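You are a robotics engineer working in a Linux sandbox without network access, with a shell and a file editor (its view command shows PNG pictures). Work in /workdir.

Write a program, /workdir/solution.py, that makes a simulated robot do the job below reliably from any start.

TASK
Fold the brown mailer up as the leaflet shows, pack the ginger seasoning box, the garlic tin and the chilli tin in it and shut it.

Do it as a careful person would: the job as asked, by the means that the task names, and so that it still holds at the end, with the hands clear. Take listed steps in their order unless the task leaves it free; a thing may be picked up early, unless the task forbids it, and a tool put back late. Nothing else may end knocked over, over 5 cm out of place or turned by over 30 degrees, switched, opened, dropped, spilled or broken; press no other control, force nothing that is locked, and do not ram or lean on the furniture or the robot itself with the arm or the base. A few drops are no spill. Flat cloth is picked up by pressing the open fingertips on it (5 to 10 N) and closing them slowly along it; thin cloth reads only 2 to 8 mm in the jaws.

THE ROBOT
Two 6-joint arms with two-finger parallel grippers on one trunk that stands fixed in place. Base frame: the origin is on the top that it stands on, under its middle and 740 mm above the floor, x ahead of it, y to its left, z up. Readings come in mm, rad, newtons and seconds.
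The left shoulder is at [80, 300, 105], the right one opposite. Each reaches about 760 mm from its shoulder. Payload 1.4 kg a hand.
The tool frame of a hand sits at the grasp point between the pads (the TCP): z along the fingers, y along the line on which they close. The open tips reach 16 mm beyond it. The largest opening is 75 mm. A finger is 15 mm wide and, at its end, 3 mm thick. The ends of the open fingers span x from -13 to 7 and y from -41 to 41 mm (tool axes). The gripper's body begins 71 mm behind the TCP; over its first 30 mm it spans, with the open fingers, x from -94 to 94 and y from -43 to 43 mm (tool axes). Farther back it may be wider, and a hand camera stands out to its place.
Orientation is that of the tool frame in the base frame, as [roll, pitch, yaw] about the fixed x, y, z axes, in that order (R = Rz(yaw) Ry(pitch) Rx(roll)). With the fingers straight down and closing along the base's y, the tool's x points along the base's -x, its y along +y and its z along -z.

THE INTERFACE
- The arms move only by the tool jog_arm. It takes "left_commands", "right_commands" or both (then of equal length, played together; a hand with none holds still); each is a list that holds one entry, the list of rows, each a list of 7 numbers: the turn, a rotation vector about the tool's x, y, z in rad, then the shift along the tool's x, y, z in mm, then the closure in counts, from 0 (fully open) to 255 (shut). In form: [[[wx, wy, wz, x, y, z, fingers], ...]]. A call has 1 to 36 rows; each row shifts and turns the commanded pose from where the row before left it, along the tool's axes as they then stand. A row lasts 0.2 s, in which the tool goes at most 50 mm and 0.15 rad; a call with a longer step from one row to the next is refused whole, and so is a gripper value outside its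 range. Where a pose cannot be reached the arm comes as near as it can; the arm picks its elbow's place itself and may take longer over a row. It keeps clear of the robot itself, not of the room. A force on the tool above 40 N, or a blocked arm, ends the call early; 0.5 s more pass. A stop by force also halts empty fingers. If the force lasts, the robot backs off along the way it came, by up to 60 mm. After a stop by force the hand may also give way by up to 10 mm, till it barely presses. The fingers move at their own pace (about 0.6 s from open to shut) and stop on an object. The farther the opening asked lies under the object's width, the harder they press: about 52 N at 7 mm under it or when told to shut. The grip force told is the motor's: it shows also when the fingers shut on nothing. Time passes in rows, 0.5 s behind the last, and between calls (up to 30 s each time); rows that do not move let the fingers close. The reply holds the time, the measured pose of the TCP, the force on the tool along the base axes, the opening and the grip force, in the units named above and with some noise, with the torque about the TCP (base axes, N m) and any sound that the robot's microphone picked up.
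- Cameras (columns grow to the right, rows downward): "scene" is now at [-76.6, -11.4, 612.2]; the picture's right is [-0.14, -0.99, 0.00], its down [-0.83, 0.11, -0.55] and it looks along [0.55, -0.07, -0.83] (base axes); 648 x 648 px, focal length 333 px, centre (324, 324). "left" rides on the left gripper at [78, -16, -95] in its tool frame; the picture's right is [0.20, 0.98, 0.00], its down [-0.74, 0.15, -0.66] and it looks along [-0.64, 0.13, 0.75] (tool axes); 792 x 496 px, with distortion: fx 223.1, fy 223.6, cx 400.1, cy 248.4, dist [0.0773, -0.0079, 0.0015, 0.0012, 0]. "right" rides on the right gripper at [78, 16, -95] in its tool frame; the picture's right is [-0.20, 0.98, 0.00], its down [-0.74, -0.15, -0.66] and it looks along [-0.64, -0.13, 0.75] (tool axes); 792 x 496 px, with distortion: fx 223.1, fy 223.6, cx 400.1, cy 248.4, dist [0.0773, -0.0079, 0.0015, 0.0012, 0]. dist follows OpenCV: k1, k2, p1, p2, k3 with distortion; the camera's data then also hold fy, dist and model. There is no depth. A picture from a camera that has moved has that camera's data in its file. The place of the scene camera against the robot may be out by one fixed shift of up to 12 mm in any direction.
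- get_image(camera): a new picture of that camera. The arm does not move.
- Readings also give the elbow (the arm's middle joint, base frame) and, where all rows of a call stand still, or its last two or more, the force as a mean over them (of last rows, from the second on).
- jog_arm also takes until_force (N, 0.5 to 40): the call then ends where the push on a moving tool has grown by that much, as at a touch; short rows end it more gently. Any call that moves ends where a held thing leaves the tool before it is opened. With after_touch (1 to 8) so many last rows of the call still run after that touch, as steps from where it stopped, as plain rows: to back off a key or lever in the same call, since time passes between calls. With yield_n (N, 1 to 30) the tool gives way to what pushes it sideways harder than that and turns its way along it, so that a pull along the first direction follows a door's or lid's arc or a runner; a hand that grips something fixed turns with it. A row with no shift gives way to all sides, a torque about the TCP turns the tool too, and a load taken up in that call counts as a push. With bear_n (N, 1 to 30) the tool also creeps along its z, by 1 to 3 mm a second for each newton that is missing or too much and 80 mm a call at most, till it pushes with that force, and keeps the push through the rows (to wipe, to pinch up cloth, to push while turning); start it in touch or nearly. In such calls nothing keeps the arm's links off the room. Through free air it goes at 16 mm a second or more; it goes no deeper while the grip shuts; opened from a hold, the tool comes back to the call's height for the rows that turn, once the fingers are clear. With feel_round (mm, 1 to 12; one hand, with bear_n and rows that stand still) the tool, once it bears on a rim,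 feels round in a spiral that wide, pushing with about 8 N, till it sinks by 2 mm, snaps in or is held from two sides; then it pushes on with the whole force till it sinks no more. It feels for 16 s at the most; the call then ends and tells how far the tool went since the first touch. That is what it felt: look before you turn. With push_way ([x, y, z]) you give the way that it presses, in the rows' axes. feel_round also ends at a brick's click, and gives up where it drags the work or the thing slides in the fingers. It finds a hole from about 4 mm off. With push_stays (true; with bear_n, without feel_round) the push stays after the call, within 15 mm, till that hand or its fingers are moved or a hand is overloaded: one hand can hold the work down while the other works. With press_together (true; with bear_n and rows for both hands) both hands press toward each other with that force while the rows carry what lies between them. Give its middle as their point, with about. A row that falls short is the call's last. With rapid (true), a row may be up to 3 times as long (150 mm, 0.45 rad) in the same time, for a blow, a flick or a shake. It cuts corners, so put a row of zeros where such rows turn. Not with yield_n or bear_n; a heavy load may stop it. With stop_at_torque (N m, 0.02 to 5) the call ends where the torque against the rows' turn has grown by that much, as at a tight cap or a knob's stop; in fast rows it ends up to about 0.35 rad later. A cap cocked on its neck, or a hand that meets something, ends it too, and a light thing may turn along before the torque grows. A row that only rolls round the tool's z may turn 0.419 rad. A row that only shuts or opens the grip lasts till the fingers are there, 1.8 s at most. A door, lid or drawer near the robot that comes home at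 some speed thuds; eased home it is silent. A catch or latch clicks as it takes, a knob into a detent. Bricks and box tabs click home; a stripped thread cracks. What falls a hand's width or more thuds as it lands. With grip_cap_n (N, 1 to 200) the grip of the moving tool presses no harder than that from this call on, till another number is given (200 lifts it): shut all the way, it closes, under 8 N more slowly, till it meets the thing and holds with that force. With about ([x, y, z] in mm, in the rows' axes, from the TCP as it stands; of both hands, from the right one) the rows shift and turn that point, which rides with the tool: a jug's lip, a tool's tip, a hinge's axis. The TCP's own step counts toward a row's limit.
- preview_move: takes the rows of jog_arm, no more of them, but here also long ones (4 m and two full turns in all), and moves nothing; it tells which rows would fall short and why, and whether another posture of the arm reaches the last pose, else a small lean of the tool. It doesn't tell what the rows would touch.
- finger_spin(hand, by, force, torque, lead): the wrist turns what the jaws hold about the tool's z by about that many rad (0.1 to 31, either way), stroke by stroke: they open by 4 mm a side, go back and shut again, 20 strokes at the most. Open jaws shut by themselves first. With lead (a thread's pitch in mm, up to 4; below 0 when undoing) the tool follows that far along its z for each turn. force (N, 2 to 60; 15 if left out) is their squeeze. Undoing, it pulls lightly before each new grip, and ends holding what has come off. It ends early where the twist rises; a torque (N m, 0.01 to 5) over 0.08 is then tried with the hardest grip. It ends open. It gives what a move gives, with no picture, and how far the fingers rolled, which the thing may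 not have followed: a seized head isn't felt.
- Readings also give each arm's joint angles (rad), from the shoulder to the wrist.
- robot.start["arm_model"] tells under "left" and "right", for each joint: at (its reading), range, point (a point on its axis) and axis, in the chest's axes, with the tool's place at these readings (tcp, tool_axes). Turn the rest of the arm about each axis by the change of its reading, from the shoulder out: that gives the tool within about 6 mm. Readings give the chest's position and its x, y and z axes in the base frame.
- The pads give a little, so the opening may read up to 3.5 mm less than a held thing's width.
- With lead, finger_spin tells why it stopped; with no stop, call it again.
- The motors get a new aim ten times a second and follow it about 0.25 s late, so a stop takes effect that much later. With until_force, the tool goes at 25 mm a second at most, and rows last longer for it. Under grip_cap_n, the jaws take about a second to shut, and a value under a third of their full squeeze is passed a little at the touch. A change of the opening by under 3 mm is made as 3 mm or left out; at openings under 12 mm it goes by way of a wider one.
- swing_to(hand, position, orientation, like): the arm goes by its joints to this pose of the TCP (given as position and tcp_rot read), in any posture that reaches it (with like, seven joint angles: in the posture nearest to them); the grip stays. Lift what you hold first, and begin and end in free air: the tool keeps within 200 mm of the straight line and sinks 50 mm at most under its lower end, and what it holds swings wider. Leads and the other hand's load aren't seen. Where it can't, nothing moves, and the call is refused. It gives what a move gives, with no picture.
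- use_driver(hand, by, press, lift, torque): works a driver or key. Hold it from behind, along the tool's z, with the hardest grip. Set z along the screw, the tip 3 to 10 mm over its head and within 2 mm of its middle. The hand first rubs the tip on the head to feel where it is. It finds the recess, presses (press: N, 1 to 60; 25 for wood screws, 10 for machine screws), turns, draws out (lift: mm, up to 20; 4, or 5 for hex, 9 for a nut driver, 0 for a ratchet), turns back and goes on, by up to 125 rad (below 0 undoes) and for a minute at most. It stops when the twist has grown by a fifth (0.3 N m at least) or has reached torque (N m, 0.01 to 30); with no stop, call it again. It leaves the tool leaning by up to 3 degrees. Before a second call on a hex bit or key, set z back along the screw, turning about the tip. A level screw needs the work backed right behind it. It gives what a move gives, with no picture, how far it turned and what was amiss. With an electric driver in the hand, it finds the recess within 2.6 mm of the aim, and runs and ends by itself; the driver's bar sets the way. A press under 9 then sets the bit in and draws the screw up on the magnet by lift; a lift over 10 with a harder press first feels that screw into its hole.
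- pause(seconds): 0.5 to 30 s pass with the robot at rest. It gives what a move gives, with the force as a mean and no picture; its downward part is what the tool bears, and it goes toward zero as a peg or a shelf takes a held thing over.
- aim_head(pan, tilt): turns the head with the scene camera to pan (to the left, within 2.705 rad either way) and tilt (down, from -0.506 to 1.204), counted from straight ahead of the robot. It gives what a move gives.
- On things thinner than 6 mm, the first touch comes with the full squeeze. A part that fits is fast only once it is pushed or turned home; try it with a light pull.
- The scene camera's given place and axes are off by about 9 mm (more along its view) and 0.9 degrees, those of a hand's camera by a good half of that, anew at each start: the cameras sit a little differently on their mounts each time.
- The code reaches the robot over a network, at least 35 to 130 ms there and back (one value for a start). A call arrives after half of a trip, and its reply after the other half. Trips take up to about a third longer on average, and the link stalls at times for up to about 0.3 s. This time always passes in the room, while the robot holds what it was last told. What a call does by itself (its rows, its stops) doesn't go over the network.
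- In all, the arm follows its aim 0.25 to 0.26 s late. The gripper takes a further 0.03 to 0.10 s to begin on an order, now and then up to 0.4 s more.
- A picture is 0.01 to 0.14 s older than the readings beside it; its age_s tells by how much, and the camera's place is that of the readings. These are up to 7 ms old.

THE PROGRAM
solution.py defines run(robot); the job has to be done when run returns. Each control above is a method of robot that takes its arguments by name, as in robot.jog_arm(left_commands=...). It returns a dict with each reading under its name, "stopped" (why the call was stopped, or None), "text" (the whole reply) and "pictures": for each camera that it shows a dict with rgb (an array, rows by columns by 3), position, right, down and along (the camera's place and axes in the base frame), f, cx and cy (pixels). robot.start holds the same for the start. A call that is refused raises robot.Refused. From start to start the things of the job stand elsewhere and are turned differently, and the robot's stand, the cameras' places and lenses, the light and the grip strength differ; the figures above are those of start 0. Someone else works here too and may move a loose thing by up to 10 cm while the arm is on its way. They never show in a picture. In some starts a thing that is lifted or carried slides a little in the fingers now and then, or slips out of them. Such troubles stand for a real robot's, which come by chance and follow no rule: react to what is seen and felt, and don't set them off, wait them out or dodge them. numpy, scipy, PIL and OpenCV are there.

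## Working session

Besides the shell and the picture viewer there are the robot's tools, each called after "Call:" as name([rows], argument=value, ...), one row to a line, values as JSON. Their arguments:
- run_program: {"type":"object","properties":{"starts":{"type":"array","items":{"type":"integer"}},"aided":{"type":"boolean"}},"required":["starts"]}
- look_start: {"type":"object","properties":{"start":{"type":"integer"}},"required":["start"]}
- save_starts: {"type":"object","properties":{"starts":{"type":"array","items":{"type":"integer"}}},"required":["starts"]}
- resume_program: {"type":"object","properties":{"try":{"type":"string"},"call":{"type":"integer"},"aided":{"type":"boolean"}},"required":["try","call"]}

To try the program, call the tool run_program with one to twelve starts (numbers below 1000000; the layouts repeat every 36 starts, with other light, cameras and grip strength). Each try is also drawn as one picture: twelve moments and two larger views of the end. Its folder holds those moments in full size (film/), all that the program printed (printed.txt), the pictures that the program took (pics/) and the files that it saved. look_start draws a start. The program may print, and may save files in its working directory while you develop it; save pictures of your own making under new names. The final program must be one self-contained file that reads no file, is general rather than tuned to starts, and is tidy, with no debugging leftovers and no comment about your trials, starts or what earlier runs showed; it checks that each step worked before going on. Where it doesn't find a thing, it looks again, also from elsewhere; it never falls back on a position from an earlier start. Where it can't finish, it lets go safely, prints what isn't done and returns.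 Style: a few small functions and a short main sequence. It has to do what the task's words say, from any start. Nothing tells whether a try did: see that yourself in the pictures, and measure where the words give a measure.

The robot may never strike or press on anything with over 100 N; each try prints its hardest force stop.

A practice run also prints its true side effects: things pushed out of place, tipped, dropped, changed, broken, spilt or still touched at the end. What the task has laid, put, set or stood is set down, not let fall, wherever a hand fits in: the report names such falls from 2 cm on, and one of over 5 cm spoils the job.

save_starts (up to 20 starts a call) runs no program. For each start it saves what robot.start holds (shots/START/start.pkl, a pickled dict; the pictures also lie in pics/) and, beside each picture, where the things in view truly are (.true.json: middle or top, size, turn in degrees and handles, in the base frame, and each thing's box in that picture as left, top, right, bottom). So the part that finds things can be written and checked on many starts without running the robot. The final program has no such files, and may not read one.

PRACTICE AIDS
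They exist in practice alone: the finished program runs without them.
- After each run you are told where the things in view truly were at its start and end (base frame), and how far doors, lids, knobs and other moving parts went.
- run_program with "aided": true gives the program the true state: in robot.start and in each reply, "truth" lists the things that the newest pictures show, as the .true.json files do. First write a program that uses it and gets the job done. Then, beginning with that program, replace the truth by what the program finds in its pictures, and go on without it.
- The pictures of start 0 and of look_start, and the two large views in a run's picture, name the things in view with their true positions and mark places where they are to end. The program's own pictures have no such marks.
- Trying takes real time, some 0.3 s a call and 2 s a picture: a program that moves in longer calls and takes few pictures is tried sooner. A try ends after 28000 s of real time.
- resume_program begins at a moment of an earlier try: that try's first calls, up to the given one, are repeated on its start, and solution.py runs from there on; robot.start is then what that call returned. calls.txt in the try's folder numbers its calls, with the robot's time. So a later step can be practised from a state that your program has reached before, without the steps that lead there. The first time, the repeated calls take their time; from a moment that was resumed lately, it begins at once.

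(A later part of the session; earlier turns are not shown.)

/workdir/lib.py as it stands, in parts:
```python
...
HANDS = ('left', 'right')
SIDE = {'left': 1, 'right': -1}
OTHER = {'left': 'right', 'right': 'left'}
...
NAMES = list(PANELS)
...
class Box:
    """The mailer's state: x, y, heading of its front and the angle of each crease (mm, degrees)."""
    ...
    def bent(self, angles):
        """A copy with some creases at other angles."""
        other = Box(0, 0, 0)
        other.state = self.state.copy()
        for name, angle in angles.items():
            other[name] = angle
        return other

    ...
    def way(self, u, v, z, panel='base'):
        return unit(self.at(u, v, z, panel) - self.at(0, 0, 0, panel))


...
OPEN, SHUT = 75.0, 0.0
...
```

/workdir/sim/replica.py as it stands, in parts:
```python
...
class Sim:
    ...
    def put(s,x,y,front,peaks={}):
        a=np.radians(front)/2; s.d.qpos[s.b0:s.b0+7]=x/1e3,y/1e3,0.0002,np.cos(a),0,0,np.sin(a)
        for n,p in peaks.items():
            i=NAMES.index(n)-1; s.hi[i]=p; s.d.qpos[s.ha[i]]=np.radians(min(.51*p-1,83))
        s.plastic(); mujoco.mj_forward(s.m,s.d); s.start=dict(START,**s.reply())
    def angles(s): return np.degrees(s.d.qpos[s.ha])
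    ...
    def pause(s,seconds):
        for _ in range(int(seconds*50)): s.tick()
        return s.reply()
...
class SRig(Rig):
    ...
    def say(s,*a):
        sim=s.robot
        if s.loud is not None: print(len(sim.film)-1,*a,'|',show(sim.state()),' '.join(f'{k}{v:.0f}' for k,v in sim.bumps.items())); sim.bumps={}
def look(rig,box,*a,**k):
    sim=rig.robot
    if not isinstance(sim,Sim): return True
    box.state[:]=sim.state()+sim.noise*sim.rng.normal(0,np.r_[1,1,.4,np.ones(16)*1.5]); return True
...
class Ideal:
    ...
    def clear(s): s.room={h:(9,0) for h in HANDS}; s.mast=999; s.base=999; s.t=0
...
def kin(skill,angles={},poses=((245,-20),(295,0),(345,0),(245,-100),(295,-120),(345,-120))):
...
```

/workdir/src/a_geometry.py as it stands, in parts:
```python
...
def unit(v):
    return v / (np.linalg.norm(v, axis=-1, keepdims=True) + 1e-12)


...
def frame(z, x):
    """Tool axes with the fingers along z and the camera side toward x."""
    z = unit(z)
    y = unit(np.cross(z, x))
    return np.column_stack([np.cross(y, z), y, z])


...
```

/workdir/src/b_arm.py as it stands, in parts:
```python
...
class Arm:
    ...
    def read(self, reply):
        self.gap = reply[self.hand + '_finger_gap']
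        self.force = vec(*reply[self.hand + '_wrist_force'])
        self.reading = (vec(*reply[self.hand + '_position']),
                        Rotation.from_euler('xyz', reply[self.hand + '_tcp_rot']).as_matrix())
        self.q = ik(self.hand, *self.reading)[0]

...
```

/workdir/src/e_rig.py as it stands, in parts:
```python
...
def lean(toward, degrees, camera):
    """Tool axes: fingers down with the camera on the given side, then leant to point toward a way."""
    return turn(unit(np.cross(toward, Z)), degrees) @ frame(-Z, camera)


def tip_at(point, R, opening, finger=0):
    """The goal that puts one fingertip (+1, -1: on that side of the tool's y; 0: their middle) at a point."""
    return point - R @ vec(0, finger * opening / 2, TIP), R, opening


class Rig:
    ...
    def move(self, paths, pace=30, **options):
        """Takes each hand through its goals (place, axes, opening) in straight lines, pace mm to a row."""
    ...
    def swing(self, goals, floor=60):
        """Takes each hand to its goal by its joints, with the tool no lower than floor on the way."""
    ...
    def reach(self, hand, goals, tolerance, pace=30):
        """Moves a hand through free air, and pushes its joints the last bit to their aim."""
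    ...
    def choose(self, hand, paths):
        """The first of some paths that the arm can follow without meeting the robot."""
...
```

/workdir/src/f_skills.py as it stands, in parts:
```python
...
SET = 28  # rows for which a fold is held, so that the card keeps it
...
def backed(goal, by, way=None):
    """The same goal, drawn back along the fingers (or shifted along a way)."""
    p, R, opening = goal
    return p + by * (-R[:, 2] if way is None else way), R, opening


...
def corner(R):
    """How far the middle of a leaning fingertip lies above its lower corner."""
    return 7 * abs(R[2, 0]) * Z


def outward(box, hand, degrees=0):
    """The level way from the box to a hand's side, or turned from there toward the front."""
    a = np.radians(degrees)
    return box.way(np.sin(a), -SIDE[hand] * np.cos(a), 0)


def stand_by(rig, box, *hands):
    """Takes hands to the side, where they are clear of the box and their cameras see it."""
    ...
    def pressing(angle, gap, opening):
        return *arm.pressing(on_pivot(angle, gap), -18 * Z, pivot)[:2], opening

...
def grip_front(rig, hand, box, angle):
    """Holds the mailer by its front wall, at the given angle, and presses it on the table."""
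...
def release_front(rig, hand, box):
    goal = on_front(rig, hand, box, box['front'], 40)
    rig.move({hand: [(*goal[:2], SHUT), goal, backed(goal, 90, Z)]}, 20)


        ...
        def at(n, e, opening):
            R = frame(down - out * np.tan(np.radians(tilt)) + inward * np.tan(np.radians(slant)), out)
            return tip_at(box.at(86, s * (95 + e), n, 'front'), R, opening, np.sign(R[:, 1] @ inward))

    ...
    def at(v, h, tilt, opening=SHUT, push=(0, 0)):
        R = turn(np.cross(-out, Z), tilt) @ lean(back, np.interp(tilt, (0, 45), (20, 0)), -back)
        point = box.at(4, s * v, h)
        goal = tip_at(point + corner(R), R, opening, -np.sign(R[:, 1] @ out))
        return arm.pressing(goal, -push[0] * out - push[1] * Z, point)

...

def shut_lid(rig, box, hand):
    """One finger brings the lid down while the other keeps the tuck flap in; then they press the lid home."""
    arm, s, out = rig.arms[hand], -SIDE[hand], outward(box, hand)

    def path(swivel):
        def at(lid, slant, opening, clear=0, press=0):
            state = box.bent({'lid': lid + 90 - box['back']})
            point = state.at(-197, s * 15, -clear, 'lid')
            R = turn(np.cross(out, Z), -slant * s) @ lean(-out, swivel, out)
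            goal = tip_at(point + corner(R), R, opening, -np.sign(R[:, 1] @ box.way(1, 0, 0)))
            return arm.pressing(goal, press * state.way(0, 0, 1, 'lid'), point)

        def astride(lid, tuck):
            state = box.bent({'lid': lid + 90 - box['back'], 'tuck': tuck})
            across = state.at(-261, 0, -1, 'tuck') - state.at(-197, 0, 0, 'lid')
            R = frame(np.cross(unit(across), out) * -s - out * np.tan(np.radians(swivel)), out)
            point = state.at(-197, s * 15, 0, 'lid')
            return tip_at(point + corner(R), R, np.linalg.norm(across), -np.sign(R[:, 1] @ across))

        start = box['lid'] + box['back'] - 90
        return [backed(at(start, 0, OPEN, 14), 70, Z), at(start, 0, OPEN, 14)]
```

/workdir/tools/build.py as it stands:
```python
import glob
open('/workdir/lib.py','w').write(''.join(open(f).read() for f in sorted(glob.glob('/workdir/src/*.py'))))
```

```bash
cd /workdir && python3 - <<'E'
p='src/f_skills.py'; s=open(p).read()
i=s.index('def shut_lid')
s=s[:i]+'''def on_lid(box, angle, u, v, clear=0):
    """A point over the outside of the lid when that leans forward by an angle from upright."""
    return box.bent({'lid': angle + 90 - box['back']}).at(u, v, -clear, 'lid')


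def lower_lid(rig, box, hand):
    """A fingertip folds the lid down, which takes the wings into the box."""
    out, v = outward(box, hand), -SIDE[hand] * 20
    start = box['back'] + box['lid'] - 90

    def path(swivel):
        R = lean(-out, swivel, out)
        behind = tip_at(on_lid(box, start, -208, v, 28), R, SHUT)
        return [backed(behind, 70, Z), behind] + [tip_at(on_lid(box, a, -208, v, 5), R, SHUT)
                                                  for a in (*np.linspace(start, 76, 8), 55, 35)]

    goals = rig.choose(hand, map(path, (25, 35, 45)))
    rig.swing({hand: goals[0]}, 220)
    rig.move({hand: goals[1:10]}, 10, hold=SET // 2)
    rig.move({hand: goals[10:] + [backed(goals[-1], 50, Z)]}, 15)


def shut_lid(rig, box, hand):
    """One finger bears on the lid while the other keeps the tuck flap in; then the lid is pressed home."""
    arm, out, v = rig.arms[hand], outward(box, hand), -SIDE[hand] * 15
    start = box['back'] + box['lid'] - 90

    def path(swivel):
        def between(rear, front, press=0):
            across = unit(front - rear)
            R = frame(across * across[2] - Z - out * np.tan(np.radians(swivel)), out)
            goal = tip_at((rear + front) / 2 + corner(R), R, min(np.linalg.norm(front - rear), OPEN))
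            return arm.pressing(goal, -press * Z, rear)

        def astride(angle, tuck, radius):
            state = box.bent({'lid': angle + 90 - box['back'], 'tuck': tuck})
            return between(on_lid(box, angle, -200, v), state.at(-230 - radius, v, 0, 'tuck'), 1)

        def bearing(angle, press):
            rear = on_lid(box, angle, -200, v)
            return between(rear, rear + box.way(1, 0, 0) * 62, press)

        first = astride(start, box['tuck'], 38)
        return [backed(first, 50, Z), backed(first, 8, Z), first, astride(start + 3, 95, 35), astride(52, 120, 31),
                astride(61, 120, 29), astride(70, 110, 27), bearing(72, 1), bearing(82, 2), bearing(91, 8),
                bearing(84, 0), backed(bearing(84, 0), 70, Z)]

    goals = rig.choose(hand, map(path, (20, 30, 10)))
    rig.swing({hand: goals[0]}, 180)
    rig.reach(hand, goals[1:2], 1.5)
    rig.move({hand: goals[2:10]}, 6, hold=SET)
    rig.move({hand: goals[10:]}, 12)


# ---------------------------------------------------------------- packing

BOARD_TOP = 8.0


def pack(rig, box, thing):
    """The left hand takes one of the goods from the board and sets it down in its place in the box."""
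    arm, (point, width, along) = rig.arms['left'], thing
    return
'''
open(p,'w').write(s)
E
python3 tools/build.py; cat > /tmp/k1.py <<'E'
import sys; sys.path.insert(0,'/workdir/sim')
from replica import *
A={'front':88,'back':88,'lid':-8}
PS=((245,-20),(265,-50),(295,0),(295,-50),(345,0),(345,-50),(295,-80))
for h in HANDS:
    print(h)
    for f,B,hd in ((roll_side,{},1),(fold_tuck,{},0),(fold_wing,{'tuck':70},1),(lower_lid,{'tuck':70},0),(shut_lid,{'tuck':70,'lid':46},0)):
        def sk(r,b):
            if hd: grip_front(r,OTHER[h],b,88)
            r.robot.clear(); f(r,b,h)
        print(f.__name__[-9:],end=' '); kin(sk,{**A,**B},PS)
E
python3 /tmp/k1.py
```

```text
left
roll_side l0.16j4 B15 H25 | l0.17j4 B35 H25 | l0.16j4 B52 H25 | l0.19j4 B56 H25 | l0.18j4 B82 H24 | l0.21j4 B85 H24 | l0.20j4 B59 H24 | t40
fold_tuck l0.11j4 B58 H245 | l0.04j4 B63 H227 | l0.05j4 B75 H245 | l0.06j4 B75 H227 | [345,0: left ?] | l0.12j4 B101 H227 | l0.10j4 B76 H227 | t23
fold_wing l0.16j4 B67 H109 | l0.17j4 B68 H111 | l0.14j4 B81 H110 | l0.18j4 B77 H113 | l0.08j4 B104 H112 | l0.19j4 B103 H116 | l0.19j4 B77 H116 | t15
lower_lid l0.15j4 B75 H132 | l0.09j4 B74 H136 | l0.16j4 B87 H153 | l0.17j4 B84 H154 | l-0.03j4 B107 H153 | [345,-50: left ?] | l0.17j4 B83 H154 | t14
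shut_lid l0.14j4 B68 H99 | l0.09j4 B69 H104 | l0.08j4 B79 H107 | l0.17j4 B78 H119 | l0.17j4 B104 H117 | l0.16j4 B100 H118 | l0.17j4 B80 H119 | t30
right
roll_side r0.12j4 B16 H25 | r0.09j4 B30 H25 | r0.16j4 B52 H25 | r0.10j4 B53 H24 | r0.18j4 B82 H24 | r0.09j4 B79 H24 | r0.03j4 B50 H24 | t41
fold_tuck [245,-20: right?] | [265,-50: right?] | r0.05j4 B75 H245 | [295,-50: right?] | [345,0: right?] | [345,-50: right?] | [295,-80: right?] | t0
fold_wing r0.11j4 B79 H109 | r0.06j4 B92 H90 | r0.14j4 B81 H110 | [295,-50: right?] | r0.08j4 B104 H112 | [345,-50: right?] | [295,-80: right?] | t0
lower_lid r0.12j4 B84 H132 | r0.08j4 B97 H164 | r0.16j4 B87 H153 | r0.12j4 B103 H182 | r-0.03j4 B107 H153 | [345,-50: right?] | r0.10j4 B114 H211 | t14
shut_lid r0.12j4 B75 H99 | r0.10j4 B84 H132 | r0.08j4 B79 H107 | r0.07j4 B93 H137 | r0.17j4 B104 H117 | r0.14j4 B117 H147 | r0.06j4 B90 H166 | t30
```

```bash
cd /workdir && cat > /tmp/t11.py <<'E'
import sys; sys.path.insert(0,'/workdir/sim')
from replica import *
seed=int(sys.argv[1]) if len(sys.argv)>1 else 0; noise=float(sys.argv[2]) if len(sys.argv)>2 else 0
def plastic(s):
    a=s.angles(); s.hi=np.maximum(s.hi,a)
    s.creep+=((.63*a-14.5)-s.creep).clip(0)*.02/1.5
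    rest=np.maximum((.51*s.hi-8).clip(0),s.creep)
    for n in NAMES[1:]:
        if n[:3] in('out','top','inn','fro','bac'): rest[NAMES.index(n)-1]=89.5
    s.m.qpos_spring[s.ha]=np.radians(rest)
Sim.plastic=plastic
sim=Sim(seed,noise,edge=385)
for n in NAMES[1:]:
    if n[:3] in('out','top','inn','fro','bac'): j=sim.m.joint(n); j.stiffness[:]*=15; j.damping[:]*=10; sim.d.qpos[j.qposadr[0]]=np.radians(89.5)
sim.m.body('base').mass[:]+=.08
sim.d.qpos[sim.m.joint('lid').qposadr[0]]=np.radians(-7)
sim.put(280,0,180); sim.pause(.5); rig=SRig(sim); box=Box(280,0,180); look(rig,box); rig.loud=len(sys.argv)<2
def step(tag,f,*a):
    sim.tag=tag; f(rig,box,*a); stand_by(rig,box,a[0]); look(rig,box); rig.say(tag)
stand_by(rig,box,*HANDS)
step('tuck',fold_tuck,'left')
for h in ('right','left'):
    o=OTHER[h]; sim.tag='grip'; grip_front(rig,o,box,89); look(rig,box); step('wing',fold_wing,h); release_front(rig,o,box); stand_by(rig,box,o); look(rig,box)
step('lower',lower_lid,'left'); step('shut',shut_lid,'left')
pickle.dump(sim.film,open('/tmp/film.pkl','wb'))
E
time python3 /tmp/t11.py | sed -E 's/ (fr|ba|fe|be|ou|to|in)[+-]?=[-0-9]*//g'
```

```text
14  L(242,268,154) e(0,0,0) F(0,0,0) g74 R(242,-268,154) e(0,0,0) F(0,0,0) g74  | (280,0,180) li=-7 
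32 tuck L(356,127,212) e(-1,0,0) F(0,0,0) g49  | (280,0,180) li=-7 
45 tuck L(355,57,201) e(0,-1,1) F(-7,0,-1) g0  | (276,-3,180) li=-9 
114 tuck L(352,57,160) e(-2,-1,-1) F(-4,2,8) g0  | (399,-2,184) li=35 tu=55 
132 tuck L(317,127,190) e(0,0,0) F(0,0,0) g39  | (346,9,189) li=20 tu=36 
156 tuck L(242,268,154) e(0,0,0) F(0,0,0) g74  | (346,9,189) li=19 tu=36 
156 tuck | (346,9,189) li=19 tu=36 
167 grip L(281,53,130) e(-1,1,0) F(0,1,0) g39  | (353,-27,194) li=22 tu=37 
175 grip L(281,50,40) e(-1,-1,0) F(0,0,0) g39  | (371,-39,192) li=20 tu=37 
182 grip L(281,50,40) e(-1,-1,0) F(0,0,0) g0  | (371,-39,192) li=19 tu=37 
191 grip L(272,65,27) e(0,0,0) F(0,0,0) g0  | (371,-39,192) li=19 tu=37 
207 wing R(479,-197,112) e(0,0,0) F(0,0,0) g0  | (371,-39,192) li=18 tu=37 
259 wing R(420,-85,101) e(1,0,0) F(0,0,0) g16  | (351,-6,185) li=22 tu=35 wi+=17 
269 wing R(421,-189,94) e(0,0,0) F(0,0,0) g67  | (346,-11,176) li=20 tu=30 wi+=17 
283 wing R(333,-306,154) e(0,0,0) F(0,0,0) g74  | (346,-11,176) li=20 tu=30 wi+=17 
283 wing | (346,-11,176) li=20 tu=30 wi+=17 
298 wing L(293,45,130) e(0,0,0) F(0,0,0) g39  | (365,-22,167) li=17 tu=30 wi+=16 
310 wing L(308,257,154) e(0,0,0) F(0,0,0) g74  | (365,-22,167) li=17 tu=30 wi+=16 
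321 grip R(298,-61,130) e(0,-1,0) F(0,-1,1) g39  | (349,22,154) li=34 tu=30 wi+=18 
329 grip R(307,-39,74) e(0,0,0) F(-4,-2,10) g40 force | (368,30,144) li=90 tu=20 wi+=-47 wi-=-32 
337 grip R(315,-18,75) e(17,39,33) F(-8,3,23) g24  | (391,36,135) li=91 tu=10 wi+=-46 wi-=-32 
346 grip R(308,-15,69) e(22,55,40) F(-9,8,27) g24  | (385,40,139) li=92 tu=7 wi+=-44 wi-=-33 Traceback (most recent call last):
  File "/tmp/t11.py", line 23, in <module>
    o=OTHER[h]; sim.tag='grip'; grip_front(rig,o,box,89); look(rig,box); step('wing',fold_wing,h); release_front(rig,o,box); stand_by(rig,box,o); look(rig,box)
                                                                         ~~~~^^^^^^^^^^^^^^^^^^^^
  File "/tmp/t11.py", line 19, in step
    sim.tag=tag; f(rig,box,*a); stand_by(rig,box,a[0]); look(rig,box); rig.say(tag)
                 ~^^^^^^^^^^^^
  File "/workdir/lib.py", line 975, in fold_wing
    goals = rig.choose(hand, map(path, (35, 45, 25)))
  File "/workdir/lib.py", line 626, in choose
    raise Failed(f'the {hand} arm finds no way to reach the place')
lib.Failed: the left arm finds no way to reach the place

real	0m15.552s
user	0m15.398s
sys	0m0.088s
```

```bash
cd /workdir && python3 - <<'E'
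s=open('/tmp/t11.py').read()
s=s.replace("step('tuck',fold_tuck,'left')\nfor h in ('right','left'):\n    o=OTHER[h]; sim.tag='grip'; grip_front(rig,o,box,89); look(rig,box); step(","for h in ('left','right'):\n    o=OTHER[h]; sim.tag='grip'; grip_front(rig,o,box,89); look(rig,box)\n    if h=='left': step('tuck',fold_tuck,h)\n    step(")
open('/tmp/t11.py','w').write(s)
E
time python3 /tmp/t11.py | sed -E 's/ (fr|ba|fe|be|ou|to|in)[+-]?=[-0-9]*//g'
```

```text
14  L(242,268,154) e(0,0,0) F(0,0,0) g74 R(242,-268,154) e(0,0,0) F(0,0,0) g74  | (280,0,180) li=-7 
26 grip R(223,-52,130) e(0,0,0) F(0,0,0) g39  | (280,0,180) li=-7 
35 grip R(223,-52,40) e(0,0,0) F(0,0,0) g39  | (280,0,180) li=-7 
42 grip R(223,-52,40) e(0,0,0) F(0,-1,1) g2  | (280,0,180) li=-6 
51 grip R(223,-53,38) e(8,13,9) F(1,-2,12) g2  | (280,-1,181) li=-7 
69 tuck L(354,127,212) e(0,0,0) F(0,0,0) g49  | (279,-3,181) li=-8 
82 tuck L(354,57,200) e(0,-1,0) F(6,-1,-1) g0  | (286,-7,181) li=-6 tu=-3 
151 tuck L(350,58,173) e(-3,0,11) F(-2,1,-2) g1  | (291,-9,177) tu=109 
169 tuck L(315,126,190) e(0,0,0) F(0,0,0) g39  | (279,-7,179) tu=61 
193 tuck L(242,267,154) e(0,0,0) F(0,0,0) g74  | (280,-7,179) tu=61 
193 tuck | (280,-7,179) tu=61 
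208 wing L(368,170,105) e(0,0,0) F(0,0,0) g0  | (280,-7,179) tu=61 
260 wing L(334,42,112) e(3,-5,7) F(0,5,5) g17  | (281,-23,176) li=4 tu=59 wi+=-3 wi-=146 
270 wing L(310,150,105) e(0,0,0) F(0,0,0) g67  | (275,-17,178) li=5 tu=59 wi+=-3 wi-=83 
284 wing L(242,261,154) e(0,0,0) F(0,0,0) g74  | (273,-14,178) li=6 tu=59 wi+=-3 wi-=83 
284 wing | (273,-14,178) li=6 tu=59 wi+=-3 wi-=83 
296 wing R(215,-65,129) e(0,0,-1) F(0,0,0) g39  | (273,-13,178) li=6 tu=59 wi+=-3 wi-=83 
308 wing R(242,-282,154) e(0,0,0) F(0,0,0) g74  | (273,-13,178) li=-4 tu=61 wi+=-3 wi-=83 
321 grip L(218,41,130) e(0,0,0) F(0,0,0) g39  | (273,-13,178) li=-4 tu=61 wi+=-3 wi-=83 
330 grip L(218,41,40) e(0,0,0) F(0,0,0) g39  | (273,-13,178) li=-4 tu=61 wi+=-3 wi-=83 
337 grip L(218,40,40) e(0,0,0) F(0,1,1) g2  | (272,-14,178) li=-3 tu=61 wi+=-3 wi-=83 
346 grip L(217,41,38) e(7,-14,10) F(1,2,12) g2  | (272,-13,177) li=-4 tu=61 wi+=-3 wi-=82 
360 wing R(354,-194,102) e(0,0,0) F(0,0,0) g0  | (271,-11,178) li=-5 tu=61 wi+=-4 wi-=82 
412 wing R(327,-75,102) e(3,-4,-3) F(1,-2,0) g17  | (276,7,181) tu=60 wi+=117 wi-=82 L_body:wing-2
422 wing R(297,-171,107) e(0,0,0) F(0,0,0) g67  | (266,6,180) li=5 tu=60 wi+=67 wi-=82 
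436 wing R(242,-281,154) e(0,0,0) F(0,0,0) g74  | (267,3,180) li=7 tu=60 wi+=67 wi-=82 
436 wing | (267,3,180) li=7 tu=60 wi+=67 wi-=82 
448 wing L(211,55,129) e(0,0,-1) F(0,0,0) g39  | (267,4,180) li=7 tu=59 wi+=67 wi-=82 
460 wing L(242,271,154) e(0,0,0) F(0,0,0) g74  | (266,4,180) li=-5 tu=61 wi+=67 wi-=67 
473 lower L(365,23,219) e(1,-1,0) F(0,0,0) g0  | (266,4,180) li=-5 tu=61 wi+=67 wi-=67 
517 lower L(282,3,123) e(40,-20,29) F(8,5,22) g0  | (260,-1,178) li=23 tu=58 wi+=72 wi-=72 L_body:tuck1
530 lower L(279,24,190) e(0,0,0) F(0,0,0) g0  | (213,15,187) li=14 tu=58 wi+=67 wi-=72 
542 lower L(242,272,154) e(0,0,0) F(0,0,0) g74  | (213,15,187) li=14 tu=58 wi+=67 wi-=72 
542 lower | (213,15,187) li=14 tu=58 wi+=67 wi-=72 Traceback (most recent call last):
  File "/tmp/t11.py", line 25, in <module>
    step('lower',lower_lid,'left'); step('shut',shut_lid,'left')
                                    ~~~~^^^^^^^^^^^^^^^^^^^^^^^^
  File "/tmp/t11.py", line 19, in step
    sim.tag=tag; f(rig,box,*a); stand_by(rig,box,a[0]); look(rig,box); rig.say(tag)
                 ~^^^^^^^^^^^^
  File "/workdir/lib.py", line 1028, in shut_lid
    goals = rig.choose(hand, map(path, (20, 30, 10)))
  File "/workdir/lib.py", line 626, in choose
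    raise Failed(f'the {hand} arm finds no way to reach the place')
lib.Failed: the left arm finds no way to reach the place

real	0m34.929s
user	0m34.855s
sys	0m0.111s
```

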